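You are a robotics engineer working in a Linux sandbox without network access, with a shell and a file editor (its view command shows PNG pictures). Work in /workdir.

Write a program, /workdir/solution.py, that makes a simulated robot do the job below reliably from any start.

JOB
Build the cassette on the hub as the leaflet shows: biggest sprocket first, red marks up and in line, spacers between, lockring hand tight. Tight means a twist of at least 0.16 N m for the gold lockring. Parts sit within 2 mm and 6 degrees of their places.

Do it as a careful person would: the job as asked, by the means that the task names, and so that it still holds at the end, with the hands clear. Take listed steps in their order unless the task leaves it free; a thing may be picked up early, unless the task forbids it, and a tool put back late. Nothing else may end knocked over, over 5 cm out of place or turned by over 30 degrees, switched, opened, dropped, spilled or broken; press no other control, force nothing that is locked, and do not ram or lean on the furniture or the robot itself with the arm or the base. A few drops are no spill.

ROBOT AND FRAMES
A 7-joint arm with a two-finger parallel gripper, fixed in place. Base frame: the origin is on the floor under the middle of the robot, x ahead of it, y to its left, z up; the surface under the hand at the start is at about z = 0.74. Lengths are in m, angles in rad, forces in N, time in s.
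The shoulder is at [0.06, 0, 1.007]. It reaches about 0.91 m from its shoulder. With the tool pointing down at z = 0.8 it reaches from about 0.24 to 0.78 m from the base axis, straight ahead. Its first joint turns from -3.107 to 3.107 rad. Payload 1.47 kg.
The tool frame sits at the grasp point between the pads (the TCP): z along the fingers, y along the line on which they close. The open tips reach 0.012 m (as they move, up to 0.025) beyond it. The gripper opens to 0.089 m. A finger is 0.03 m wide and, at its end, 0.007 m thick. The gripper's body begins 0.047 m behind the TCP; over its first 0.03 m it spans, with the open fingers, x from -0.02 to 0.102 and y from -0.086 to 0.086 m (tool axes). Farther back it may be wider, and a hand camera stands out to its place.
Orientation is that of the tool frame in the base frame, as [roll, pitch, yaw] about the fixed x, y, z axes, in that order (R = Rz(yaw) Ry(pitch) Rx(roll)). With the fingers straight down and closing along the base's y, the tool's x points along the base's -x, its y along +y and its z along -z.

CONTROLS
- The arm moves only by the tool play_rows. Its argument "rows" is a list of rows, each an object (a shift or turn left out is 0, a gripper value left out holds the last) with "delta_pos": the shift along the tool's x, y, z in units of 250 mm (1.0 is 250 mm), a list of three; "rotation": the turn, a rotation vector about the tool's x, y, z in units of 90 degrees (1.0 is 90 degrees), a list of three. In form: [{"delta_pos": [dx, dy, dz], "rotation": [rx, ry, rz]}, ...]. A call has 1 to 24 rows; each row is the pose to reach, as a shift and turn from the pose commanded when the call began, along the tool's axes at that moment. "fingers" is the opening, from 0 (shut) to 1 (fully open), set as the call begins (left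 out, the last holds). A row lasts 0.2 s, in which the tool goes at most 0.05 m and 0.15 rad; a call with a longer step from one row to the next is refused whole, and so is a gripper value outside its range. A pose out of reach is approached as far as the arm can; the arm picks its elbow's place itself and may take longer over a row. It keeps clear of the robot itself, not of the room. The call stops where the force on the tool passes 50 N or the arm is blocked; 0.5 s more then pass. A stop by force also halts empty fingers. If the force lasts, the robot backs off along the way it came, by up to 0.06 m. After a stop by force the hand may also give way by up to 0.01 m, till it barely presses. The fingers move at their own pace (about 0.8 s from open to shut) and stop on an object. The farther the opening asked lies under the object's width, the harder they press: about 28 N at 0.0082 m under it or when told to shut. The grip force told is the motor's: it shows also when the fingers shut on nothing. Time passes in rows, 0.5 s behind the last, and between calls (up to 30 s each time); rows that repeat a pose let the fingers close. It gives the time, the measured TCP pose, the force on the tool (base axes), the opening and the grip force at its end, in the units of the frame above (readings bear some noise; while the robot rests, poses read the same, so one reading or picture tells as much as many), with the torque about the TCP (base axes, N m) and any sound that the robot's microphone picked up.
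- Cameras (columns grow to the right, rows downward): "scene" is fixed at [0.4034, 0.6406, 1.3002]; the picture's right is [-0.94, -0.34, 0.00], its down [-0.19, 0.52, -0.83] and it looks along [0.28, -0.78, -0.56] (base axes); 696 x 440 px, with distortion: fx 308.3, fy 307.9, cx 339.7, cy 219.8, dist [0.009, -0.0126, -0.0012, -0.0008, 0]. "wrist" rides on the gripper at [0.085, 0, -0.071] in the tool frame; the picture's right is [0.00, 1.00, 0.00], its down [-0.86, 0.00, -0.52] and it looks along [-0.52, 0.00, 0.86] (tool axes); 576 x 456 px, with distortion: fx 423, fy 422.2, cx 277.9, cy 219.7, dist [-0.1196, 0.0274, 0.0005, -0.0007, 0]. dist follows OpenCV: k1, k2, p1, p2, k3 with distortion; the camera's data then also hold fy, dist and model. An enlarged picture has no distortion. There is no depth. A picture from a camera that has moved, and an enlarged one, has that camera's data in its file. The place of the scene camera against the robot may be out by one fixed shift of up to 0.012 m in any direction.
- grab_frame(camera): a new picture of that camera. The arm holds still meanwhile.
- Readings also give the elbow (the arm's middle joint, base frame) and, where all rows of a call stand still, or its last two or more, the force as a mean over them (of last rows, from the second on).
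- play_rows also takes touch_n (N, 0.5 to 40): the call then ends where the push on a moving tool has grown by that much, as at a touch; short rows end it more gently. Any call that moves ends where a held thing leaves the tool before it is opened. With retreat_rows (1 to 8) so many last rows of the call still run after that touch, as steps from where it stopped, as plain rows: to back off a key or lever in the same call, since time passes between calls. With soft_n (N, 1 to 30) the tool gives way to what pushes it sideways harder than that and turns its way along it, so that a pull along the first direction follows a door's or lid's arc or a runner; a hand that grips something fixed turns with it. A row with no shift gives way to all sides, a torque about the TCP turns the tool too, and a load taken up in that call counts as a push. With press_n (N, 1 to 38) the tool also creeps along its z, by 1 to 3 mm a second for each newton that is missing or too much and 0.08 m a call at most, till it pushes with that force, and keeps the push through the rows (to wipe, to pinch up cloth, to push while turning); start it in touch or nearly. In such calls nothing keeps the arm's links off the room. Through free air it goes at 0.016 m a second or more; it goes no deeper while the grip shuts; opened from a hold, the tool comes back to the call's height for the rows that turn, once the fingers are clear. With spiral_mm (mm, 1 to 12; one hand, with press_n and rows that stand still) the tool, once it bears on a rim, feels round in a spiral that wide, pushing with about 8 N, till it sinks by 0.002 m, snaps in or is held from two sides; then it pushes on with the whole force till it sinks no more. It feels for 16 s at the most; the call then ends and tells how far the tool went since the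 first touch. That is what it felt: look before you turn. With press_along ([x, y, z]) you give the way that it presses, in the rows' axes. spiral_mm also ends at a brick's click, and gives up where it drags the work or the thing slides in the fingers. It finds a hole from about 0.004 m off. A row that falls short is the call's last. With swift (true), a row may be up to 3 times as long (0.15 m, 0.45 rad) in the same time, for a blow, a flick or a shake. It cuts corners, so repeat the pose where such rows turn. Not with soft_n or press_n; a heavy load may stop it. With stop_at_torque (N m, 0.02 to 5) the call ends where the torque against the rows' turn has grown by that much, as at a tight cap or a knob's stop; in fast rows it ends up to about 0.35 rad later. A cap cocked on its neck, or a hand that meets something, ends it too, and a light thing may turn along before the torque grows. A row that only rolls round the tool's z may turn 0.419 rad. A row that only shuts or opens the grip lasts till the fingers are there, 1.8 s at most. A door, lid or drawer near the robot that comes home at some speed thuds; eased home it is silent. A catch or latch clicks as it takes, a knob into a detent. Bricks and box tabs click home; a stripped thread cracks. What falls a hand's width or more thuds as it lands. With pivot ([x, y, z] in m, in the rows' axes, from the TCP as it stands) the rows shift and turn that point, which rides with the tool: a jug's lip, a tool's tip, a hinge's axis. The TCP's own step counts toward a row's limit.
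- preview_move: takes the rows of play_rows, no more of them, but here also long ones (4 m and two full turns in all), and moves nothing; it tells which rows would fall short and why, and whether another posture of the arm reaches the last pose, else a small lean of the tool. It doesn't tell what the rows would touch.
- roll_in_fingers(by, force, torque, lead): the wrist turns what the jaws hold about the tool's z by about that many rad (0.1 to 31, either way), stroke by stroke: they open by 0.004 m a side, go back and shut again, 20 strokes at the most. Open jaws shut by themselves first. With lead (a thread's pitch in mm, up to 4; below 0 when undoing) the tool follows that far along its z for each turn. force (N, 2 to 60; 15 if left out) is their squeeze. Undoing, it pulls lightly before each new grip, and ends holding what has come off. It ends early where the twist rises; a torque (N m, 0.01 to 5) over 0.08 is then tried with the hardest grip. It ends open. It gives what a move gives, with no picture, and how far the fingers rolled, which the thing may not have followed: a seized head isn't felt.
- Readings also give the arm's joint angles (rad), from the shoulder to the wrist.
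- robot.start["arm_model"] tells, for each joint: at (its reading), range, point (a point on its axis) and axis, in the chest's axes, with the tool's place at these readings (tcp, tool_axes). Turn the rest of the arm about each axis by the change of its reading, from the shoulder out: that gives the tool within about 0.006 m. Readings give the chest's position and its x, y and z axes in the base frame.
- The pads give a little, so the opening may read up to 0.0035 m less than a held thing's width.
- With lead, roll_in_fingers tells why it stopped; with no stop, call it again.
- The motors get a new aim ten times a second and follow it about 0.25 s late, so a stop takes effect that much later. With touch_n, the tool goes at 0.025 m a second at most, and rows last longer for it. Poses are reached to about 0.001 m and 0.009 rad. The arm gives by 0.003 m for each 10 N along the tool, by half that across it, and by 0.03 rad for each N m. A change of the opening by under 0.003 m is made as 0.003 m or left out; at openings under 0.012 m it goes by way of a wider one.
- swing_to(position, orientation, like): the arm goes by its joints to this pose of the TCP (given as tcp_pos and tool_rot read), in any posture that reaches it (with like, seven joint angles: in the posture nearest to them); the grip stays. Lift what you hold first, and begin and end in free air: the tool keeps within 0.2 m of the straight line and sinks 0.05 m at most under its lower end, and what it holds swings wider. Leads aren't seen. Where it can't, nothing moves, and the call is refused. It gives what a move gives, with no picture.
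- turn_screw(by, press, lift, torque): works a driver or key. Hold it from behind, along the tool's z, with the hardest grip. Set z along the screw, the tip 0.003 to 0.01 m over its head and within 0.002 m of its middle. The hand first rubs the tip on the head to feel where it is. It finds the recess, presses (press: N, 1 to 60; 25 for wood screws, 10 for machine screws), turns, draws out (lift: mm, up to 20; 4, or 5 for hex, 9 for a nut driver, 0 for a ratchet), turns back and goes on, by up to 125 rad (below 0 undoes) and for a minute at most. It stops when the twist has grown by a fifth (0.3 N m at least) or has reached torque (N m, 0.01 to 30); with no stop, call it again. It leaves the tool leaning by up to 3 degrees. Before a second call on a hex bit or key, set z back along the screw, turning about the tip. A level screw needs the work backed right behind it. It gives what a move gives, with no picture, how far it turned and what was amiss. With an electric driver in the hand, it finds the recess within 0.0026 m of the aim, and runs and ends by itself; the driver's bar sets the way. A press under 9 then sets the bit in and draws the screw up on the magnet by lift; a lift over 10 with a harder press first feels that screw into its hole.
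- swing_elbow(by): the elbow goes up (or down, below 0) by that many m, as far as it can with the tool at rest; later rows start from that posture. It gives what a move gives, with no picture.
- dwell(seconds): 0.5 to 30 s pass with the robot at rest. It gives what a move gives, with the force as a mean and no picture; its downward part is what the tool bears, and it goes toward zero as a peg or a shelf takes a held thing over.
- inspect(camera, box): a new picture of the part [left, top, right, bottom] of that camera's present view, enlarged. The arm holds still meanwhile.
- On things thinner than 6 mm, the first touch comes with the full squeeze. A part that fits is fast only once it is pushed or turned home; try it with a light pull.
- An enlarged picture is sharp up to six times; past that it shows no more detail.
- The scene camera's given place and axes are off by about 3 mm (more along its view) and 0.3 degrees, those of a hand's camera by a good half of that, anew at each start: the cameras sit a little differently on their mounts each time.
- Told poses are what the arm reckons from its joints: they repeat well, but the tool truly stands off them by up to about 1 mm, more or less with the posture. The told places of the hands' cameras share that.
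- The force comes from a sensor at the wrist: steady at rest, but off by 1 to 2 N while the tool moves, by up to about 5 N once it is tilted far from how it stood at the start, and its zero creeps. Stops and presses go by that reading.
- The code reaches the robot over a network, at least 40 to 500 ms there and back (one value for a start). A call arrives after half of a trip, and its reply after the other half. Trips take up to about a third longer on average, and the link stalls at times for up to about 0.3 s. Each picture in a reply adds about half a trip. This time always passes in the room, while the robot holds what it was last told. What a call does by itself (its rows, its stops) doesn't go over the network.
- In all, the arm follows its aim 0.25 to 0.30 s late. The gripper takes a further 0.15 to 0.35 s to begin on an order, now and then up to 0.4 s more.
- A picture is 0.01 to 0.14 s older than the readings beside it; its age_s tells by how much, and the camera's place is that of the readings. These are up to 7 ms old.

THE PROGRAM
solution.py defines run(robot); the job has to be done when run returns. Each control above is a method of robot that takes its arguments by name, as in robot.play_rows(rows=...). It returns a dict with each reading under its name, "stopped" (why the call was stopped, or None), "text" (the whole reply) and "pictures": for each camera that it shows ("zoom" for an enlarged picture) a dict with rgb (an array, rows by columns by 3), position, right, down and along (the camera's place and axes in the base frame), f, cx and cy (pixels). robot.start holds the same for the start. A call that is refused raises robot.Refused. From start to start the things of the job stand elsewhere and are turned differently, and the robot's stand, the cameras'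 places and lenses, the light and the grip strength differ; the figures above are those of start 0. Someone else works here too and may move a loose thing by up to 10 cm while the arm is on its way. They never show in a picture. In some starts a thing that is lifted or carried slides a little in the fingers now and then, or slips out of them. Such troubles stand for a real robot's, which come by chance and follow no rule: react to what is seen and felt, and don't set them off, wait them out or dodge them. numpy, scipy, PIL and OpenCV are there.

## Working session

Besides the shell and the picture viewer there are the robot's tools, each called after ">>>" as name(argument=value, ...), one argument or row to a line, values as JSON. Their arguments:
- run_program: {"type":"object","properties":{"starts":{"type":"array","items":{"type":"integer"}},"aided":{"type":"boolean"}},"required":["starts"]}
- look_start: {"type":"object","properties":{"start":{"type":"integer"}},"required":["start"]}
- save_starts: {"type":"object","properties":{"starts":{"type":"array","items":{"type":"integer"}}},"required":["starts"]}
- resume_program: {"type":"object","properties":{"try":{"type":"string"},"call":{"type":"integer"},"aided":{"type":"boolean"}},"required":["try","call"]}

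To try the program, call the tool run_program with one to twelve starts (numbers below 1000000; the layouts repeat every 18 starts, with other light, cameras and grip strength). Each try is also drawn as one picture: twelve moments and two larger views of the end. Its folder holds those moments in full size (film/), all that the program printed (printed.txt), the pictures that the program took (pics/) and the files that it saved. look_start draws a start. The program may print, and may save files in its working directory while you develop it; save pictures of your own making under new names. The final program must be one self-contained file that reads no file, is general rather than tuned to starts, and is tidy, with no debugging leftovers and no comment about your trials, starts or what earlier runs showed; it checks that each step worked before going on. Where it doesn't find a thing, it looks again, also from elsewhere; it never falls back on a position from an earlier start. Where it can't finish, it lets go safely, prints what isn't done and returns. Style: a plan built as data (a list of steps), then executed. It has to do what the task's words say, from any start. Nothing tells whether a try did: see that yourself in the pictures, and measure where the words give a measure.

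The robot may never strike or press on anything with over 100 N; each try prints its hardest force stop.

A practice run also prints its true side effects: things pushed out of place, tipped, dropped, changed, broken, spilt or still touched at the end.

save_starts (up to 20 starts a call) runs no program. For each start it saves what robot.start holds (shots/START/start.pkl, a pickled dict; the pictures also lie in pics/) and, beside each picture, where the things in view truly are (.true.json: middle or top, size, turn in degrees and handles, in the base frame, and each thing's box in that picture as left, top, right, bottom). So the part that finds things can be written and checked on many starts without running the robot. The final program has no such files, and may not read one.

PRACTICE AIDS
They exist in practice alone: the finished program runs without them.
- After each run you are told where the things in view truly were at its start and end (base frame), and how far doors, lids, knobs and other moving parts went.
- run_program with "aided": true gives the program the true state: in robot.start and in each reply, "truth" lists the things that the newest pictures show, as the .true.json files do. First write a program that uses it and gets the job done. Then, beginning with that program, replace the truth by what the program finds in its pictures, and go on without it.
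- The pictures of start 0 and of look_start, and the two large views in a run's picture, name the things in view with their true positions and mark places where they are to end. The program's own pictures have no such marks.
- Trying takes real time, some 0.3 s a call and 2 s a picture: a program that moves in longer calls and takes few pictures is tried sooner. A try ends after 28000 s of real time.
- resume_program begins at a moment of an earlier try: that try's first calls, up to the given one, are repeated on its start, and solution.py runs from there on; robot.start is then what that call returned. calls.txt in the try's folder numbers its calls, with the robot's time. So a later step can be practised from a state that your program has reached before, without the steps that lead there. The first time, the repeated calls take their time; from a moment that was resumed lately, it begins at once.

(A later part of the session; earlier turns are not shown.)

>>> run_program(
  starts=[0,1,2,3,4,5,6,7,8],
)

```text
start 0: the program ran to its end; ended at 19 s after 11 calls; force stops 0; side effects: none; picture: runs/013_start0/film.png
truly, at the start (base frame, m): twenty-one tooth sprocket middle [0.326, 0.022, 0.777], turned -108.0 degrees; blue spacer middle [0.298, -0.326, 0.771], turned -85.0 degrees; nineteen tooth sprocket middle [0.32, -0.092, 0.777], turned -105.0 degrees; blue spacer middle [0.304, -0.389, 0.771], turned -85.0 degrees; seventeen tooth sprocket middle [0.316, -0.194, 0.777], turned -69.0 degrees; blue spacer middle [0.31, -0.453, 0.771], turned -85.0 degrees; sixteen tooth sprocket middle [0.438, 0.022, 0.777], turned -120.0 degrees; blue spacer middle [0.362, -0.32, 0.771], turned -85.0 degrees; fifteen tooth sprocket middle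 [0.426, -0.078, 0.777], turned -84.0 degrees; blue spacer middle [0.368, -0.383, 0.771], turned -85.0 degrees; fourteen tooth sprocket middle [0.418, -0.18, 0.777], turned -75.0 degrees; blue spacer middle [0.374, -0.447, 0.771], turned -85.0 degrees; thirteen tooth sprocket middle [0.532, 0.012, 0.777], turned -113.0 degrees; blue spacer middle [0.426, -0.314, 0.771], turned -85.0 degrees; twelve tooth sprocket middle [0.522, -0.084, 0.777], turned -122.0 degrees; blue spacer middle [0.432, -0.377, 0.771], turned -85.0 degrees
truly, at the end (base frame, m): twenty-one tooth sprocket middle [0.326, 0.022, 0.777], turned -108.0 degrees; blue spacer middle [0.298, -0.326, 0.771], turned -85.0 degrees; nineteen tooth sprocket middle [0.32, -0.092, 0.777], turned -105.0 degrees; blue spacer middle [0.304, -0.389, 0.771], turned -85.0 degrees; seventeen tooth sprocket middle [0.316, -0.194, 0.777], turned -69.0 degrees; blue spacer middle [0.31, -0.453, 0.771], turned -85.0 degrees; sixteen tooth sprocket middle [0.438, 0.022, 0.777], turned -120.0 degrees; blue spacer middle [0.362, -0.32, 0.771], turned -85.0 degrees; fifteen tooth sprocket middle [0.426, -0.078, 0.777], turned -84.0 degrees; blue spacer middle [0.368, -0.383, 0.771], turned -85.0 degrees; fourteen tooth sprocket middle [0.418, -0.18, 0.777], turned -75.0 degrees; blue spacer middle [0.374, -0.447, 0.771], turned -85.0 degrees; thirteen tooth sprocket middle [0.532, 0.012, 0.777], turned -113.0 degrees; blue spacer middle [0.426, -0.314, 0.771], turned -85.0 degrees; twelve tooth sprocket middle [0.522, -0.084, 0.777], turned -122.0 degrees; blue spacer middle [0.432, -0.377, 0.771], turned -85.0 degrees
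   note: ['mean force: [0.19, -0.06, -0.05]']
az 80 t 6.6 p [ 141.9  463.1 1079.7] err [ 0.29  0.24 -0.3  -0.22  2.07  0.09] F [0.1, -0.2, -0.1] T [0.03, 0.03, -0.01] w 0.0888 g 0.0 None
[1.126, -0.016, 0.14, 1.749, 0.264, 1.447, -1.74]
   note: ['mean force: [0.57, -0.22, 0.03]']
az 50 t 9.6 p [ 362.   359.6 1080.2] err [-0.11 -0.44  0.2   3.65  3.46 -0.61] F [0.0, 0.0, 0.0] T [-0.01, 0.01, 0.0] w 0.0888 g 0.1 None
[0.84, -0.017, -0.098, 1.751, 0.264, 1.447, -1.74]
   note: ['mean force: [0.27, -0.53, 0.16]']
az 20 t 12.7 p [ 501.6  160.6 1079.9] err [-0.06 -0.15 -0.1  -1.35 -2.13 -0.27] F [0.0, 0.0, 0.0] T [0.0, 0.01, -0.01] w 0.0888 g 0.1 None
[0.56, -0.017, -0.337, 1.751, 0.253, 1.443, -1.731]
   note: ['mean force: [0.07, -0.41, 0.29]']
az -10 t 15.7 p [ 522.9  -81.7 1079.5] err [ 0.04 -0.09 -0.5   1.71 -1.86  5.33] F [0.0, 0.1, 0.2] T [-0.02, 0.0, -0.01] w 0.0888 g 0.1 None
[0.279, -0.019, -0.578, 1.752, 0.251, 1.442, -1.735]
   note: ['mean force: [-0.37, -0.31, 0.44]']
az -40 t 18.7 p [ 419.5 -302.3 1079.2] err [-0.54 -0.19 -0.8   3.76  1.37  0.26] F [-0.2, 0.4, 0.1] T [-0.06, -0.01, -0.02] w 0.0888 g 0.1 None
[0.005, -0.019, -0.824, 1.749, 0.246, 1.445, -1.728]

start 1: the program ran to its end; ended at 14 s after 11 calls; force stops 0; side effects: none; picture: runs/013_start1/film.png
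truly, at the start (base frame, m): twenty-one tooth sprocket middle [0.183, 0.34, 0.777], turned -61.0 degrees; blue spacer middle [0.4, 0.101, 0.771], turned -43.0 degrees; nineteen tooth sprocket middle [0.262, 0.258, 0.777], turned -58.0 degrees; blue spacer middle [0.447, 0.058, 0.771], turned -43.0 degrees; seventeen tooth sprocket middle [0.334, 0.186, 0.777], turned -22.0 degrees; blue spacer middle [0.494, 0.015, 0.771], turned -43.0 degrees; sixteen tooth sprocket middle [0.259, 0.422, 0.777], turned -72.0 degrees; blue spacer middle [0.443, 0.149, 0.771], turned -43.0 degrees; fifteen tooth sprocket middle [0.324, 0.345, 0.777], turned -37.0 degrees; blue spacer middle [0.491, 0.105, 0.771], turned -43.0 degrees; fourteen tooth sprocket middle [0.393, 0.27, 0.777], turned -28.0 degrees; blue spacer middle [0.538, 0.062, 0.771], turned -43.0 degrees; thirteen tooth sprocket middle [0.33, 0.484, 0.777], turned -66.0 degrees; blue spacer middle [0.487, 0.196, 0.771], turned -43.0 degrees; twelve tooth sprocket middle [0.393, 0.412, 0.777], turned -75.0 degrees; blue spacer middle [0.534, 0.152, 0.771], turned -43.0 degrees
truly, at the end (base frame, m): twenty-one tooth sprocket middle [0.183, 0.34, 0.777], turned -61.0 degrees; blue spacer middle [0.4, 0.101, 0.771], turned -43.0 degrees; nineteen tooth sprocket middle [0.262, 0.258, 0.777], turned -58.0 degrees; blue spacer middle [0.447, 0.058, 0.771], turned -43.0 degrees; seventeen tooth sprocket middle [0.334, 0.186, 0.777], turned -22.0 degrees; blue spacer middle [0.494, 0.015, 0.771], turned -43.0 degrees; sixteen tooth sprocket middle [0.259, 0.422, 0.777], turned -72.0 degrees; blue spacer middle [0.443, 0.149, 0.771], turned -43.0 degrees; fifteen tooth sprocket middle [0.324, 0.345, 0.777], turned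 -37.0 degrees; blue spacer middle [0.491, 0.105, 0.771], turned -43.0 degrees; fourteen tooth sprocket middle [0.393, 0.27, 0.777], turned -28.0 degrees; blue spacer middle [0.538, 0.062, 0.771], turned -43.0 degrees; thirteen tooth sprocket middle [0.33, 0.484, 0.777], turned -66.0 degrees; blue spacer middle [0.487, 0.196, 0.771], turned -43.0 degrees; twelve tooth sprocket middle [0.393, 0.412, 0.777], turned -75.0 degrees; blue spacer middle [0.534, 0.152, 0.771], turned -43.0 degrees
   note: ['mean force: [0.08, -0.31, 0.29]']
az 80 t 4.0 p [ 142.1  462.9 1079.9] err [ 0.49  0.04 -0.1   0.39 -0.07 -0.16] F [0.0, -0.3, 0.1] T [0.05, -0.01, -0.02] w 0.0888 g 0.1 None
[1.168, -0.016, 0.098, 1.749, 0.262, 1.447, -1.74]
   note: ['mean force: [0.29, -0.25, 0.1]']
az 50 t 6.4 p [ 362.   359.6 1080.5] err [-0.11 -0.44  0.5  -4.59 -0.06 -2.54] F [0.0, -0.1, 0.3] T [0.02, 0.0, 0.0] w 0.0888 g 0.1 None
[0.88, -0.016, -0.134, 1.747, 0.255, 1.449, -1.73]
   note: ['mean force: [0.08, -0.51, 0.1]']
az 20 t 8.7 p [ 501.8  160.6 1080.2] err [ 0.14 -0.15  0.2  -2.41  0.76  0.55] F [-0.1, -0.1, 0.0] T [0.02, 0.0, -0.01] w 0.0888 g 0.0 None
[0.597, -0.016, -0.374, 1.747, 0.253, 1.447, -1.733]
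   note: ['mean force: [0.05, -0.56, 0.12]']
az -10 t 11.1 p [ 522.5  -81.8 1080. ] err [-0.36 -0.19  0.    4.21  0.82  0.15] F [0.0, 0.0, 0.0] T [0.0, 0.01, -0.01] w 0.0888 g 0.1 None
[0.311, -0.017, -0.611, 1.749, 0.253, 1.447, -1.731]
   note: ['mean force: [-0.44, -0.44, 0.01]']
az -40 t 13.4 p [ 419.9 -302.1 1079.7] err [-0.14  0.01 -0.3   1.16 -1.73 -3.82] F [-0.3, 0.0, 0.1] T [0.0, -0.03, -0.02] w 0.0888 g 0.2 None
[0.037, -0.024, -0.853, 1.752, 0.244, 1.442, -1.723]

start 2: the program ran to its end; ended at 12 s after 11 calls; force stops 0; side effects: none; picture: runs/013_start2/film.png
truly, at the start (base frame, m): twenty-one tooth sprocket middle [0.26, 0.403, 0.777], turned -62.0 degrees; blue spacer middle [0.441, 0.131, 0.771], turned -43.0 degrees; nineteen tooth sprocket middle [0.336, 0.318, 0.777], turned -60.0 degrees; blue spacer middle [0.487, 0.087, 0.771], turned -43.0 degrees; seventeen tooth sprocket middle [0.406, 0.244, 0.777], turned -24.0 degrees; blue spacer middle [0.534, 0.044, 0.771], turned -43.0 degrees; sixteen tooth sprocket middle [0.338, 0.482, 0.777], turned -74.0 degrees; blue spacer middle [0.484, 0.178, 0.771], turned -43.0 degrees; fifteen tooth sprocket middle [0.401, 0.404, 0.777], turned -39.0 degrees; blue spacer middle [0.531, 0.134, 0.771], turned -43.0 degrees; fourteen tooth sprocket middle [0.468, 0.326, 0.777], turned -30.0 degrees; blue spacer middle [0.578, 0.091, 0.771], turned -43.0 degrees; thirteen tooth sprocket middle [0.411, 0.542, 0.777], turned -68.0 degrees; blue spacer middle [0.528, 0.225, 0.771], turned -43.0 degrees; twelve tooth sprocket middle [0.473, 0.468, 0.777], turned -77.0 degrees; blue spacer middle [0.575, 0.181, 0.771], turned -43.0 degrees
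truly, at the end (base frame, m): twenty-one tooth sprocket middle [0.26, 0.403, 0.777], turned -62.0 degrees; blue spacer middle [0.441, 0.131, 0.771], turned -43.0 degrees; nineteen tooth sprocket middle [0.336, 0.318, 0.777], turned -60.0 degrees; blue spacer middle [0.487, 0.087, 0.771], turned -43.0 degrees; seventeen tooth sprocket middle [0.406, 0.244, 0.777], turned -24.0 degrees; blue spacer middle [0.534, 0.044, 0.771], turned -43.0 degrees; sixteen tooth sprocket middle [0.338, 0.482, 0.777], turned -74.0 degrees; blue spacer middle [0.484, 0.178, 0.771], turned -43.0 degrees; fifteen tooth sprocket middle [0.401, 0.404, 0.777], turned -39.0 degrees; blue spacer middle [0.531, 0.134, 0.771], turned -43.0 degrees; fourteen tooth sprocket middle [0.468, 0.326, 0.777], turned -30.0 degrees; blue spacer middle [0.578, 0.091, 0.771], turned -43.0 degrees; thirteen tooth sprocket middle [0.411, 0.542, 0.777], turned -68.0 degrees; blue spacer middle [0.528, 0.225, 0.771], turned -43.0 degrees; twelve tooth sprocket middle [0.473, 0.468, 0.777], turned -77.0 degrees; blue spacer middle [0.575, 0.181, 0.771], turned -43.0 degrees
   note: ['mean force: [0.44, -0.89, -0.13]']
az 80 t 2.7 p [ 141.5  462.5 1080. ] err [-0.11 -0.36  0.    1.   -3.22 -0.47] F [0.5, -0.9, -0.1] T [0.11, 0.08, -0.02] w 0.0888 g 0.1 None
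[1.312, -0.019, -0.044, 1.754, 0.257, 1.443, -1.737]
   note: ['mean force: [0.33, -1.19, -0.07]']
az 50 t 5.0 p [ 362.   359.8 1080.1] err [-0.11 -0.24  0.1   4.38  2.85  5.13] F [-0.1, -1.1, -0.1] T [0.14, -0.01, -0.03] w 0.0888 g 0.1 None
[1.012, -0.017, -0.269, 1.751, 0.26, 1.447, -1.742]
   note: ['mean force: [0.41, -1.12, -0.09]']
az 20 t 7.3 p [ 501.5  160.7 1079.7] err [-0.16 -0.05 -0.3   1.19 -3.26  2.21] F [0.1, -0.7, 0.0] T [0.09, 0.02, 0.0] w 0.0888 g 0.1 None
[0.724, -0.021, -0.497, 1.754, 0.25, 1.44, -1.731]
   note: ['mean force: [-0.4, -0.68, 0.24]']
az -10 t 9.6 p [ 522.5  -81.9 1080.2] err [-0.36 -0.29  0.2  -1.87  0.91 -2.11] F [-0.6, 0.1, 0.3] T [-0.03, -0.08, -0.02] w 0.0888 g 0.1 None
[0.433, -0.024, -0.726, 1.752, 0.243, 1.442, -1.723]
   note: ['mean force: [-0.64, -0.52, 0.67]']
az -40 t 11.9 p [ 419.6 -302.6 1079.9] err [-0.44 -0.49 -0.1   2.52 -0.11 -1.25] F [-0.4, 0.2, 0.7] T [-0.04, -0.03, -0.01] w 0.0888 g 0.0 None
[0.272, -0.033, -1.082, 1.751, 0.234, 1.442, -1.716]

start 3: the program ran to its end; ended at 14 s after 11 calls; force stops 0; side effects: none; picture: runs/013_start3/film.png
truly, at the start (base frame, m): twenty-one tooth sprocket middle [0.366, 0.298, 0.777], turned -61.0 degrees; blue spacer middle [0.595, 0.083, 0.771], turned -44.0 degrees; nineteen tooth sprocket middle [0.444, 0.215, 0.777], turned -59.0 degrees; blue spacer middle [0.642, 0.039, 0.771], turned -44.0 degrees; seventeen tooth sprocket middle [0.515, 0.142, 0.777], turned -23.0 degrees; blue spacer middle [0.688, -0.006, 0.771], turned -44.0 degrees; sixteen tooth sprocket middle [0.444, 0.379, 0.777], turned -73.0 degrees; blue spacer middle [0.64, 0.129, 0.771], turned -44.0 degrees; fifteen tooth sprocket middle [0.508, 0.302, 0.777],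 turned -38.0 degrees; blue spacer middle [0.686, 0.085, 0.771], turned -44.0 degrees; fourteen tooth sprocket middle [0.576, 0.226, 0.777], turned -29.0 degrees; blue spacer middle [0.732, 0.041, 0.771], turned -44.0 degrees; thirteen tooth sprocket middle [0.515, 0.44, 0.777], turned -66.0 degrees; blue spacer middle [0.684, 0.175, 0.771], turned -44.0 degrees; twelve tooth sprocket middle [0.578, 0.367, 0.777], turned -76.0 degrees; blue spacer middle [0.73, 0.131, 0.771], turned -44.0 degrees
truly, at the end (base frame, m): twenty-one tooth sprocket middle [0.366, 0.298, 0.777], turned -61.0 degrees; blue spacer middle [0.595, 0.083, 0.771], turned -44.0 degrees; nineteen tooth sprocket middle [0.444, 0.215, 0.777], turned -59.0 degrees; blue spacer middle [0.642, 0.039, 0.771], turned -44.0 degrees; seventeen tooth sprocket middle [0.515, 0.142, 0.777], turned -23.0 degrees; blue spacer middle [0.688, -0.006, 0.771], turned -44.0 degrees; sixteen tooth sprocket middle [0.444, 0.379, 0.777], turned -73.0 degrees; blue spacer middle [0.64, 0.129, 0.771], turned -44.0 degrees; fifteen tooth sprocket middle [0.508, 0.302, 0.777], turned -38.0 degrees; blue spacer middle [0.686, 0.085, 0.771], turned -44.0 degrees; fourteen tooth sprocket middle [0.576, 0.226, 0.777], turned -29.0 degrees; blue spacer middle [0.732, 0.041, 0.771], turned -44.0 degrees; thirteen tooth sprocket middle [0.515, 0.44, 0.777], turned -66.0 degrees; blue spacer middle [0.684, 0.175, 0.771], turned -44.0 degrees; twelve tooth sprocket middle [0.578, 0.367, 0.777], turned -76.0 degrees; blue spacer middle [0.73, 0.131, 0.771], turned -44.0 degrees
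   note: ['mean force: [0.25, 0.25, 0.24]']
az 80 t 4.5 p [ 141.3  462.9 1080. ] err [-0.31  0.04  0.   -0.91 -2.89  0.04] F [0.2, -0.1, 0.4] T [0.03, 0.02, -0.01] w 0.0888 g 0.1 None
[0.71, -0.017, 0.553, 1.749, 0.267, 1.449, -1.742]
   note: ['mean force: [0.73, 0.14, 0.14]']
az 50 t 6.8 p [ 362.4  360.1 1080.3] err [ 0.29  0.06  0.3   0.73 -4.53 -0.38] F [0.3, 0.1, 0.1] T [-0.01, 0.05, 0.0] w 0.0888 g 0.0 None
[0.452, -0.017, 0.29, 1.751, 0.262, 1.445, -1.74]
   note: ['mean force: [0.36, -0.38, -0.09]']
az 20 t 9.1 p [ 501.8  160.  1080.2] err [ 0.14 -0.75  0.2  -1.19  3.26  3.06] F [0.1, 0.0, -0.3] T [0.02, 0.03, 0.0] w 0.0888 g 0.0 None
[0.192, -0.012, 0.026, 1.744, 0.258, 1.454, -1.74]
   note: ['mean force: [0.15, -0.45, -0.2]']
az -10 t 11.3 p [ 523.   -81.9 1080.2] err [ 0.14 -0.29  0.2  -3.34  4.11  2.65] F [-0.1, 0.0, 0.2] T [0.0, -0.01, -0.01] w 0.0888 g 0.0 None
[-0.066, -0.012, -0.234, 1.744, 0.253, 1.45, -1.735]
   note: ['mean force: [0.15, -0.22, -0.01]']
az -40 t 13.7 p [ 419.4 -302.7 1080.2] err [-0.64 -0.59  0.2   1.9  -0.85  1.49] F [0.4, 0.2, 0.0] T [-0.02, 0.06, 0.01] w 0.0888 g 0.0 None
[-0.325, -0.017, -0.499, 1.749, 0.253, 1.447, -1.735]

start 4: the program ran to its end; ended at 14 s after 11 calls; force stops 0; side effects: none; picture: runs/013_start4/film.png
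truly, at the start (base frame, m): twenty-one tooth sprocket middle [0.256, 0.424, 0.777], turned -67.0 degrees; blue spacer middle [0.481, 0.188, 0.771], turned -45.0 degrees; nineteen tooth sprocket middle [0.326, 0.333, 0.777], turned -65.0 degrees; blue spacer middle [0.526, 0.143, 0.771], turned -45.0 degrees; seventeen tooth sprocket middle [0.389, 0.253, 0.777], turned -29.0 degrees; blue spacer middle [0.571, 0.098, 0.771], turned -45.0 degrees; sixteen tooth sprocket middle [0.342, 0.496, 0.777], turned -79.0 degrees; blue spacer middle [0.526, 0.234, 0.771], turned -45.0 degrees; fifteen tooth sprocket middle [0.397, 0.413, 0.777], turned -44.0 degrees; blue spacer middle [0.571, 0.188, 0.771], turned -45.0 degrees; fourteen tooth sprocket middle [0.457, 0.33, 0.777], turned -35.0 degrees; blue spacer middle [0.616, 0.143, 0.771], turned -45.0 degrees; thirteen tooth sprocket middle [0.419, 0.55, 0.777], turned -72.0 degrees; blue spacer middle [0.571, 0.279, 0.771], turned -45.0 degrees; twelve tooth sprocket middle [0.474, 0.471, 0.777], turned -82.0 degrees; blue spacer middle [0.616, 0.234, 0.771], turned -45.0 degrees
truly, at the end (base frame, m): twenty-one tooth sprocket middle [0.256, 0.424, 0.777], turned -67.0 degrees; blue spacer middle [0.481, 0.188, 0.771], turned -45.0 degrees; nineteen tooth sprocket middle [0.326, 0.333, 0.777], turned -65.0 degrees; blue spacer middle [0.526, 0.143, 0.771], turned -45.0 degrees; seventeen tooth sprocket middle [0.389, 0.253, 0.777], turned -29.0 degrees; blue spacer middle [0.571, 0.098, 0.771], turned -45.0 degrees; sixteen tooth sprocket middle [0.342, 0.496, 0.777], turned -79.0 degrees; blue spacer middle [0.526, 0.234, 0.771], turned -45.0 degrees; fifteen tooth sprocket middle [0.397, 0.413, 0.777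], turned -44.0 degrees; blue spacer middle [0.571, 0.188, 0.771], turned -45.0 degrees; fourteen tooth sprocket middle [0.457, 0.33, 0.777], turned -35.0 degrees; blue spacer middle [0.616, 0.143, 0.771], turned -45.0 degrees; thirteen tooth sprocket middle [0.419, 0.55, 0.777], turned -72.0 degrees; blue spacer middle [0.571, 0.279, 0.771], turned -45.0 degrees; twelve tooth sprocket middle [0.474, 0.471, 0.777], turned -82.0 degrees; blue spacer middle [0.616, 0.234, 0.771], turned -45.0 degrees
   note: ['mean force: [-0.04, 0.09, 0.05]']
az 80 t 4.5 p [ 142.2  462.7 1079.8] err [ 0.59 -0.16 -0.2  -0.91 -1.87  0.09] F [-0.1, 0.1, 0.0] T [-0.01, 0.0, 0.02] w 0.0888 g 0.0 None
[1.325, -0.016, -0.056, 1.751, 0.257, 1.445, -1.737]
   note: ['mean force: [0.24, -0.23, 0.1]']
az 50 t 6.8 p [ 362.3  359.9 1079.4] err [ 0.19 -0.14 -0.6  -0.75 -3.29 -1.87] F [-0.2, -0.1, 0.1] T [0.02, -0.01, 0.01] w 0.0888 g 0.0 None
[1.026, -0.019, -0.279, 1.754, 0.251, 1.442, -1.73]
   note: ['mean force: [0.18, -0.18, -0.03]']
az 20 t 9.1 p [ 501.3  160.5 1080.4] err [-0.36 -0.25  0.4   3.35 -0.42 -0.27] F [-0.1, 0.0, -0.1] T [0.01, 0.01, 0.0] w 0.0888 g 0.0 None
[0.735, -0.023, -0.51, 1.754, 0.253, 1.442, -1.731]
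   note: ['mean force: [-0.09, -0.29, 0.07]']
az -10 t 11.4 p [ 522.5  -82.1 1080.2] err [-0.36 -0.49  0.2   5.19  0.64 -2.85] F [-0.2, 0.2, 0.1] T [-0.02, 0.0, 0.0] w 0.0888 g 0.2 None
[0.442, -0.021, -0.738, 1.751, 0.25, 1.445, -1.726]
   note: ['mean force: [-0.08, -0.16, 0.01]']
az -40 t 13.7 p [ 419.9 -302.7 1079.9] err [-0.14 -0.59 -0.1   2.52 -0.11 -1.25] F [0.1, 0.2, 0.0] T [-0.02, 0.03, -0.01] w 0.0888 g 0.0 None
[0.162, -0.024, -0.977, 1.747, 0.241, 1.445, -1.723]

start 5: the program ran to its end; ended at 16 s after 11 calls; force stops 0; side effects: none; picture: runs/013_start5/film.png
truly, at the start (base frame, m): twenty-one tooth sprocket middle [0.339, 0.104, 0.777], turned -107.0 degrees; blue spacer middle [0.305, -0.201, 0.771], turned -94.0 degrees; nineteen tooth sprocket middle [0.335, -0.01, 0.777], turned -104.0 degrees; blue spacer middle [0.301, -0.265, 0.771], turned -94.0 degrees; seventeen tooth sprocket middle [0.333, -0.112, 0.777], turned -68.0 degrees; blue spacer middle [0.297, -0.329, 0.771], turned -94.0 degrees; sixteen tooth sprocket middle [0.451, 0.106, 0.777], turned -119.0 degrees; blue spacer middle [0.369, -0.205, 0.771], turned -94.0 degrees; fifteen tooth sprocket middle [0.441, 0.006, 0.777], turned -83.0 degrees; blue spacer middle [0.365, -0.269, 0.771], turned -94.0 degrees; fourteen tooth sprocket middle [0.435, -0.096, 0.777], turned -74.0 degrees; blue spacer middle [0.361, -0.333, 0.771], turned -94.0 degrees; thirteen tooth sprocket middle [0.545, 0.098, 0.777], turned -112.0 degrees; blue spacer middle [0.433, -0.209, 0.771], turned -94.0 degrees; twelve tooth sprocket middle [0.537, 0.002, 0.777], turned -121.0 degrees; blue spacer middle [0.429, -0.273, 0.771], turned -94.0 degrees
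truly, at the end (base frame, m): twenty-one tooth sprocket middle [0.339, 0.104, 0.777], turned -107.0 degrees; blue spacer middle [0.305, -0.201, 0.771], turned -94.0 degrees; nineteen tooth sprocket middle [0.335, -0.01, 0.777], turned -104.0 degrees; blue spacer middle [0.301, -0.265, 0.771], turned -94.0 degrees; seventeen tooth sprocket middle [0.333, -0.112, 0.777], turned -68.0 degrees; blue spacer middle [0.297, -0.329, 0.771], turned -94.0 degrees; sixteen tooth sprocket middle [0.451, 0.106, 0.777], turned -119.0 degrees; blue spacer middle [0.369, -0.205, 0.771], turned -94.0 degrees; fifteen tooth sprocket middle [0.441, 0.006, 0.777], turned -83.0 degrees; blue spacer middle [0.365, -0.269, 0.771], turned -94.0 degrees; fourteen tooth sprocket middle [0.435, -0.096, 0.777], turned -74.0 degrees; blue spacer middle [0.361, -0.333, 0.771], turned -94.0 degrees; thirteen tooth sprocket middle [0.545, 0.098, 0.777], turned -112.0 degrees; blue spacer middle [0.433, -0.209, 0.771], turned -94.0 degrees; twelve tooth sprocket middle [0.537, 0.002, 0.777], turned -121.0 degrees; blue spacer middle [0.429, -0.273, 0.771], turned -94.0 degrees
   note: ['mean force: [-0.25, -0.29, 0.01]']
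az 80 t 4.5 p [ 141.8  463.  1079.8] err [ 0.19  0.14 -0.2  -0.91 -1.87  0.09] F [-0.4, -0.5, 0.0] T [0.08, -0.06, -0.02] w 0.0888 g 0.0 None
[0.986, -0.016, 0.279, 1.749, 0.262, 1.447, -1.74]
   note: ['mean force: [0.14, -0.29, 0.3]']
az 50 t 7.2 p [ 362.3  359.9 1080.3] err [ 0.19 -0.14  0.3   2.23  2.05  1.43] F [-0.2, -0.1, 0.3] T [0.03, -0.04, -0.01] w 0.0888 g 0.0 None
[0.707, -0.016, 0.033, 1.749, 0.264, 1.449, -1.742]
   note: ['mean force: [-0.07, -0.3, 0.21]']
az 20 t 9.9 p [ 501.5  160.7 1080.4] err [-0.16 -0.05  0.4   0.2  -0.54  2.99] F [-0.2, -0.1, 0.0] T [0.03, -0.03, -0.01] w 0.0888 g 0.1 None
[0.435, -0.016, -0.213, 1.747, 0.257, 1.449, -1.737]
   note: ['mean force: [-0.16, -0.4, 0.36]']
az -10 t 12.6 p [ 522.8  -81.7 1080. ] err [-0.06 -0.09  0.   -2.57 -3.07 -1.18] F [-0.4, 0.1, 0.3] T [-0.03, -0.05, -0.02] w 0.0888 g 0.1 None
[0.161, -0.021, -0.457, 1.754, 0.25, 1.438, -1.73]
   note: ['mean force: [-0.28, -0.41, 0.48]']
az -40 t 15.3 p [ 419.8 -302.5 1080.6] err [-0.24 -0.39  0.6   0.37  0.44 -1.51] F [0.0, -0.1, 0.4] T [0.01, 0.0, 0.0] w 0.0888 g 0.0 None
[-0.11, -0.021, -0.71, 1.749, 0.246, 1.443, -1.726]

start 6: the program ran to its end; ended at 14 s after 11 calls; force stops 0; side effects: none; picture: runs/013_start6/film.png
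truly, at the start (base frame, m): twenty-one tooth sprocket middle [0.281, 0.3, 0.777], turned -62.0 degrees; blue spacer middle [0.501, 0.056, 0.771], turned -38.0 degrees; nineteen tooth sprocket middle [0.357, 0.215, 0.777], turned -60.0 degrees; blue spacer middle [0.552, 0.016, 0.771], turned -38.0 degrees; seventeen tooth sprocket middle [0.427, 0.141, 0.777], turned -24.0 degrees; blue spacer middle [0.602, -0.024, 0.771], turned -38.0 degrees; sixteen tooth sprocket middle [0.36, 0.379, 0.777], turned -74.0 degrees; blue spacer middle [0.541, 0.106, 0.771], turned -38.0 degrees; fifteen tooth sprocket middle [0.422, 0.301, 0.777], turned -39.0 degrees; blue spacer middle [0.591, 0.066, 0.771], turned -38.0 degrees; fourteen tooth sprocket middle [0.489, 0.223, 0.777], turned -30.0 degrees; blue spacer middle [0.641, 0.026, 0.771], turned -38.0 degrees; thirteen tooth sprocket middle [0.433, 0.439, 0.777], turned -68.0 degrees; blue spacer middle [0.581, 0.156, 0.771], turned -38.0 degrees; twelve tooth sprocket middle [0.494, 0.365, 0.777], turned -77.0 degrees; blue spacer middle [0.631, 0.116, 0.771], turned -38.0 degrees
truly, at the end (base frame, m): twenty-one tooth sprocket middle [0.281, 0.3, 0.777], turned -62.0 degrees; blue spacer middle [0.501, 0.056, 0.771], turned -38.0 degrees; nineteen tooth sprocket middle [0.357, 0.215, 0.777], turned -60.0 degrees; blue spacer middle [0.552, 0.016, 0.771], turned -38.0 degrees; seventeen tooth sprocket middle [0.427, 0.141, 0.777], turned -24.0 degrees; blue spacer middle [0.602, -0.024, 0.771], turned -38.0 degrees; sixteen tooth sprocket middle [0.36, 0.379, 0.777], turned -74.0 degrees; blue spacer middle [0.541, 0.106, 0.771], turned -38.0 degrees; fifteen tooth sprocket middle [0.422, 0.301, 0.777],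 turned -39.0 degrees; blue spacer middle [0.591, 0.066, 0.771], turned -38.0 degrees; fourteen tooth sprocket middle [0.489, 0.223, 0.777], turned -30.0 degrees; blue spacer middle [0.641, 0.026, 0.771], turned -38.0 degrees; thirteen tooth sprocket middle [0.433, 0.439, 0.777], turned -68.0 degrees; blue spacer middle [0.581, 0.156, 0.771], turned -38.0 degrees; twelve tooth sprocket middle [0.494, 0.365, 0.777], turned -77.0 degrees; blue spacer middle [0.631, 0.116, 0.771], turned -38.0 degrees
   note: ['mean force: [-0.15, 0.18, 0.08]']
az 80 t 2.6 p [ 141.5  463.2 1080.2] err [-0.11  0.34  0.2  -1.52  0.27  2.35] F [-0.1, 0.1, 0.0] T [-0.02, -0.03, 0.02] w 0.0888 g 0.0 None
[1.318, -0.012, -0.051, 1.744, 0.258, 1.45, -1.738]
   note: ['mean force: [0.37, -0.12, 0.27]']
az 50 t 5.4 p [ 362.6  359.8 1080.1] err [ 0.49 -0.24  0.1   1.39  4.06  3.95] F [-0.2, 0.0, 0.0] T [0.01, -0.03, 0.0] w 0.0888 g 0.1 None
[1.019, -0.014, -0.276, 1.747, 0.26, 1.449, -1.742]
   note: ['mean force: [0.31, -0.27, 0.43]']
az 20 t 8.2 p [ 501.8  160.4 1080.2] err [ 0.14 -0.35  0.2   3.06 -2.58 -3.79] F [0.0, 0.3, 0.4] T [-0.05, -0.02, 0.0] w 0.0888 g 0.0 None
[0.73, -0.021, -0.504, 1.754, 0.253, 1.44, -1.728]
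   note: ['mean force: [-0.02, -0.16, 0.44]']
az -10 t 11.0 p [ 522.8  -82.4 1080.2] err [-0.06 -0.79  0.2  -1.36  3.77 -0.34] F [0.1, 0.1, 0.3] T [-0.03, 0.0, 0.0] w 0.0888 g 0.1 None
[0.438, -0.017, -0.733, 1.745, 0.244, 1.447, -1.724]
   note: ['mean force: [-0.17, -0.4, 0.19]']
az -40 t 13.8 p [ 420.2 -302.2 1080.3] err [ 0.16 -0.09  0.3  -0.54  2.46  1.74] F [0.0, -0.2, 0.0] T [0.04, 0.0, -0.01] w 0.0888 g 0.1 None
[0.278, -0.03, -1.087, 1.745, 0.232, 1.445, -1.717]

start 7: the program ran to its end; ended at 17 s after 11 calls; force stops 0; side effects: none; picture: runs/013_start7/film.png
truly, at the start (base frame, m): twenty-one tooth sprocket middle [0.378, 0.313, 0.777], turned -62.0 degrees; blue spacer middle [0.584, 0.062, 0.771], turned -39.0 degrees; nineteen tooth sprocket middle [0.456, 0.23, 0.777], turned -59.0 degrees; blue spacer middle [0.633, 0.021, 0.771], turned -39.0 degrees; seventeen tooth sprocket middle [0.527, 0.156, 0.777], turned -23.0 degrees; blue spacer middle [0.683, -0.019, 0.771], turned -39.0 degrees; sixteen tooth sprocket middle [0.456, 0.394, 0.777], turned -74.0 degrees; blue spacer middle [0.624, 0.112, 0.771], turned -39.0 degrees; fifteen tooth sprocket middle [0.52, 0.316, 0.777], turned -38.0 degrees; blue spacer middle [0.674, 0.071, 0.771], turned -39.0 degrees; fourteen tooth sprocket middle [0.588, 0.24, 0.777], turned -29.0 degrees; blue spacer middle [0.723, 0.03, 0.771], turned -39.0 degrees; thirteen tooth sprocket middle [0.528, 0.455, 0.777], turned -67.0 degrees; blue spacer middle [0.665, 0.161, 0.771], turned -39.0 degrees; twelve tooth sprocket middle [0.59, 0.381, 0.777], turned -76.0 degrees; blue spacer middle [0.714, 0.121, 0.771], turned -39.0 degrees
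truly, at the end (base frame, m): twenty-one tooth sprocket middle [0.378, 0.313, 0.777], turned -62.0 degrees; blue spacer middle [0.584, 0.062, 0.771], turned -39.0 degrees; nineteen tooth sprocket middle [0.456, 0.23, 0.777], turned -59.0 degrees; blue spacer middle [0.633, 0.021, 0.771], turned -39.0 degrees; seventeen tooth sprocket middle [0.527, 0.156, 0.777], turned -23.0 degrees; blue spacer middle [0.683, -0.019, 0.771], turned -39.0 degrees; sixteen tooth sprocket middle [0.456, 0.394, 0.777], turned -74.0 degrees; blue spacer middle [0.624, 0.112, 0.771], turned -39.0 degrees; fifteen tooth sprocket middle [0.52, 0.316, 0.777], turned -38.0 degrees; blue spacer middle [0.674, 0.071, 0.771], turned -39.0 degrees; fourteen tooth sprocket middle [0.588, 0.24, 0.777], turned -29.0 degrees; blue spacer middle [0.723, 0.03, 0.771], turned -39.0 degrees; thirteen tooth sprocket middle [0.528, 0.455, 0.777], turned -67.0 degrees; blue spacer middle [0.665, 0.161, 0.771], turned -39.0 degrees; twelve tooth sprocket middle [0.59, 0.381, 0.777], turned -76.0 degrees; blue spacer middle [0.714, 0.121, 0.771], turned -39.0 degrees
   note: ['mean force: [0.0, -0.22, -0.05]']
az 80 t 7.1 p [ 141.2  463.3 1079.6] err [-0.41  0.44 -0.4  -1.87 -1.7  -2.65] F [0.0, -0.3, -0.1] T [0.05, 0.0, -0.01] w 0.0887 g 0.1 None
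[0.972, -0.016, 0.293, 1.749, 0.262, 1.447, -1.735]
   note: ['mean force: [0.42, -0.51, -0.04]']
az 50 t 9.6 p [ 362.4  360.  1080.2] err [ 0.29 -0.04  0.2   1.49  2.67 -1.31] F [-0.1, -0.3, -0.4] T [0.05, 0.01, -0.01] w 0.0887 g 0.1 None
[0.695, -0.014, 0.047, 1.747, 0.264, 1.449, -1.738]
   note: ['mean force: [-0.14, -0.46, -0.21]']
az 20 t 12.1 p [ 501.3  160.4 1080.3] err [-0.36 -0.35  0.3  -0.53  1.45 -1.45] F [-0.2, -0.3, -0.5] T [0.07, -0.01, -0.02] w 0.0887 g 0.1 None
[0.421, -0.017, -0.199, 1.749, 0.257, 1.447, -1.733]
   note: ['mean force: [0.11, -0.74, -0.25]']
az -10 t 14.6 p [ 522.3  -82.4 1080.6] err [-0.56 -0.79  0.6  -0.07 -0.39 -1.37] F [-0.1, -0.2, -0.4] T [0.05, -0.02, -0.01] w 0.0887 g 0.0 None
[0.145, -0.019, -0.445, 1.749, 0.253, 1.447, -1.731]
   note: ['mean force: [-0.28, -0.6, -0.47]']
az -40 t 17.1 p [ 419.5 -302.2 1080.7] err [-0.54 -0.09  0.7  -2.67  1.49  0.18] F [0.1, -0.1, -0.4] T [0.03, 0.0, 0.0] w 0.0887 g 0.1 None
[-0.122, -0.023, -0.695, 1.749, 0.243, 1.445, -1.726]

start 8: the program ran to its end; ended at 13 s after 11 calls; force stops 0; side effects: none; picture: runs/013_start8/film.png
truly, at the start (base frame, m): twenty-one tooth sprocket middle [0.308, 0.054, 0.777], turned -105.0 degrees; blue spacer middle [0.321, -0.272, 0.771], turned -88.0 degrees; nineteen tooth sprocket middle [0.308, -0.06, 0.777], turned -102.0 degrees; blue spacer middle [0.323, -0.336, 0.771], turned -88.0 degrees; seventeen tooth sprocket middle [0.309, -0.162, 0.777], turned -66.0 degrees; blue spacer middle [0.325, -0.4, 0.771], turned -88.0 degrees; sixteen tooth sprocket middle [0.42, 0.059, 0.777], turned -117.0 degrees; blue spacer middle [0.385, -0.27, 0.771], turned -88.0 degrees; fifteen tooth sprocket middle [0.413, -0.041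, 0.777], turned -81.0 degrees; blue spacer middle [0.387, -0.334, 0.771], turned -88.0 degrees; fourteen tooth sprocket middle [0.41, -0.143, 0.777], turned -72.0 degrees; blue spacer middle [0.389, -0.397, 0.771], turned -88.0 degrees; thirteen tooth sprocket middle [0.514, 0.054, 0.777], turned -110.0 degrees; blue spacer middle [0.449, -0.267, 0.771], turned -88.0 degrees; twelve tooth sprocket middle [0.509, -0.042, 0.777], turned -119.0 degrees; blue spacer middle [0.451, -0.331, 0.771], turned -88.0 degrees
truly, at the end (base frame, m): twenty-one tooth sprocket middle [0.308, 0.054, 0.777], turned -105.0 degrees; blue spacer middle [0.321, -0.272, 0.771], turned -88.0 degrees; nineteen tooth sprocket middle [0.308, -0.06, 0.777], turned -102.0 degrees; blue spacer middle [0.323, -0.336, 0.771], turned -88.0 degrees; seventeen tooth sprocket middle [0.309, -0.162, 0.777], turned -66.0 degrees; blue spacer middle [0.325, -0.4, 0.771], turned -88.0 degrees; sixteen tooth sprocket middle [0.42, 0.059, 0.777], turned -117.0 degrees; blue spacer middle [0.385, -0.27, 0.771], turned -88.0 degrees; fifteen tooth sprocket middle [0.413, -0.041, 0.777], turned -81.0 degrees; blue spacer middle [0.387, -0.334, 0.771], turned -88.0 degrees; fourteen tooth sprocket middle [0.41, -0.143, 0.777], turned -72.0 degrees; blue spacer middle [0.389, -0.397, 0.771], turned -88.0 degrees; thirteen tooth sprocket middle [0.514, 0.054, 0.777], turned -110.0 degrees; blue spacer middle [0.449, -0.267, 0.771], turned -88.0 degrees; twelve tooth sprocket middle [0.509, -0.042, 0.777], turned -119.0 degrees; blue spacer middle [0.451, -0.331, 0.771], turned -88.0 degrees
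   note: ['mean force: [-0.01, -0.02, 0.09]']
az 80 t 2.9 p [ 141.2  462.8 1079.9] err [-0.41 -0.06 -0.1   0.56 -0.1  -1.21] F [0.1, -0.1, 0.1] T [0.01, 0.02, -0.01] w 0.0888 g 0.0 None
[1.456, -0.017, -0.185, 1.751, 0.257, 1.445, -1.733]
   note: ['mean force: [0.39, -0.13, 0.08]']
az 50 t 5.3 p [ 362.1  359.8 1080. ] err [-0.01 -0.24  0.    3.01  2.7  -0.61] F [0.0, 0.0, 0.1] T [-0.01, 0.01, 0.0] w 0.0888 g 0.1 None
[1.148, -0.017, -0.401, 1.751, 0.257, 1.445, -1.733]
   note: ['mean force: [0.08, -0.43, 0.0]']
az 20 t 7.7 p [ 501.5  160.4 1079.5] err [-0.16 -0.35 -0.5   1.68  1.22  0.29] F [-0.2, -0.1, 0.0] T [0.0, -0.03, -0.02] w 0.0888 g 0.1 None
[0.852, -0.021, -0.625, 1.752, 0.25, 1.442, -1.73]
   note: ['mean force: [0.03, -0.48, -0.07]']
az -10 t 10.2 p [ 523.   -82.2 1080.1] err [ 0.14 -0.59  0.1  -2.04 -0.04 -1.37] F [-0.2, -0.1, 0.1] T [0.01, -0.02, -0.02] w 0.0888 g 0.0 None
[0.555, -0.024, -0.846, 1.751, 0.239, 1.442, -1.721]
   note: ['mean force: [-0.22, -0.29, -0.11]']
az -40 t 12.6 p [ 419.9 -302.2 1079.5] err [-0.14 -0.09 -0.5   4.06 -1.39  3.75] F [0.0, 0.2, -0.1] T [-0.03, -0.01, -0.02] w 0.0888 g 0.1 None
[0.278, -0.031, -1.089, 1.751, 0.234, 1.442, -1.721]
```

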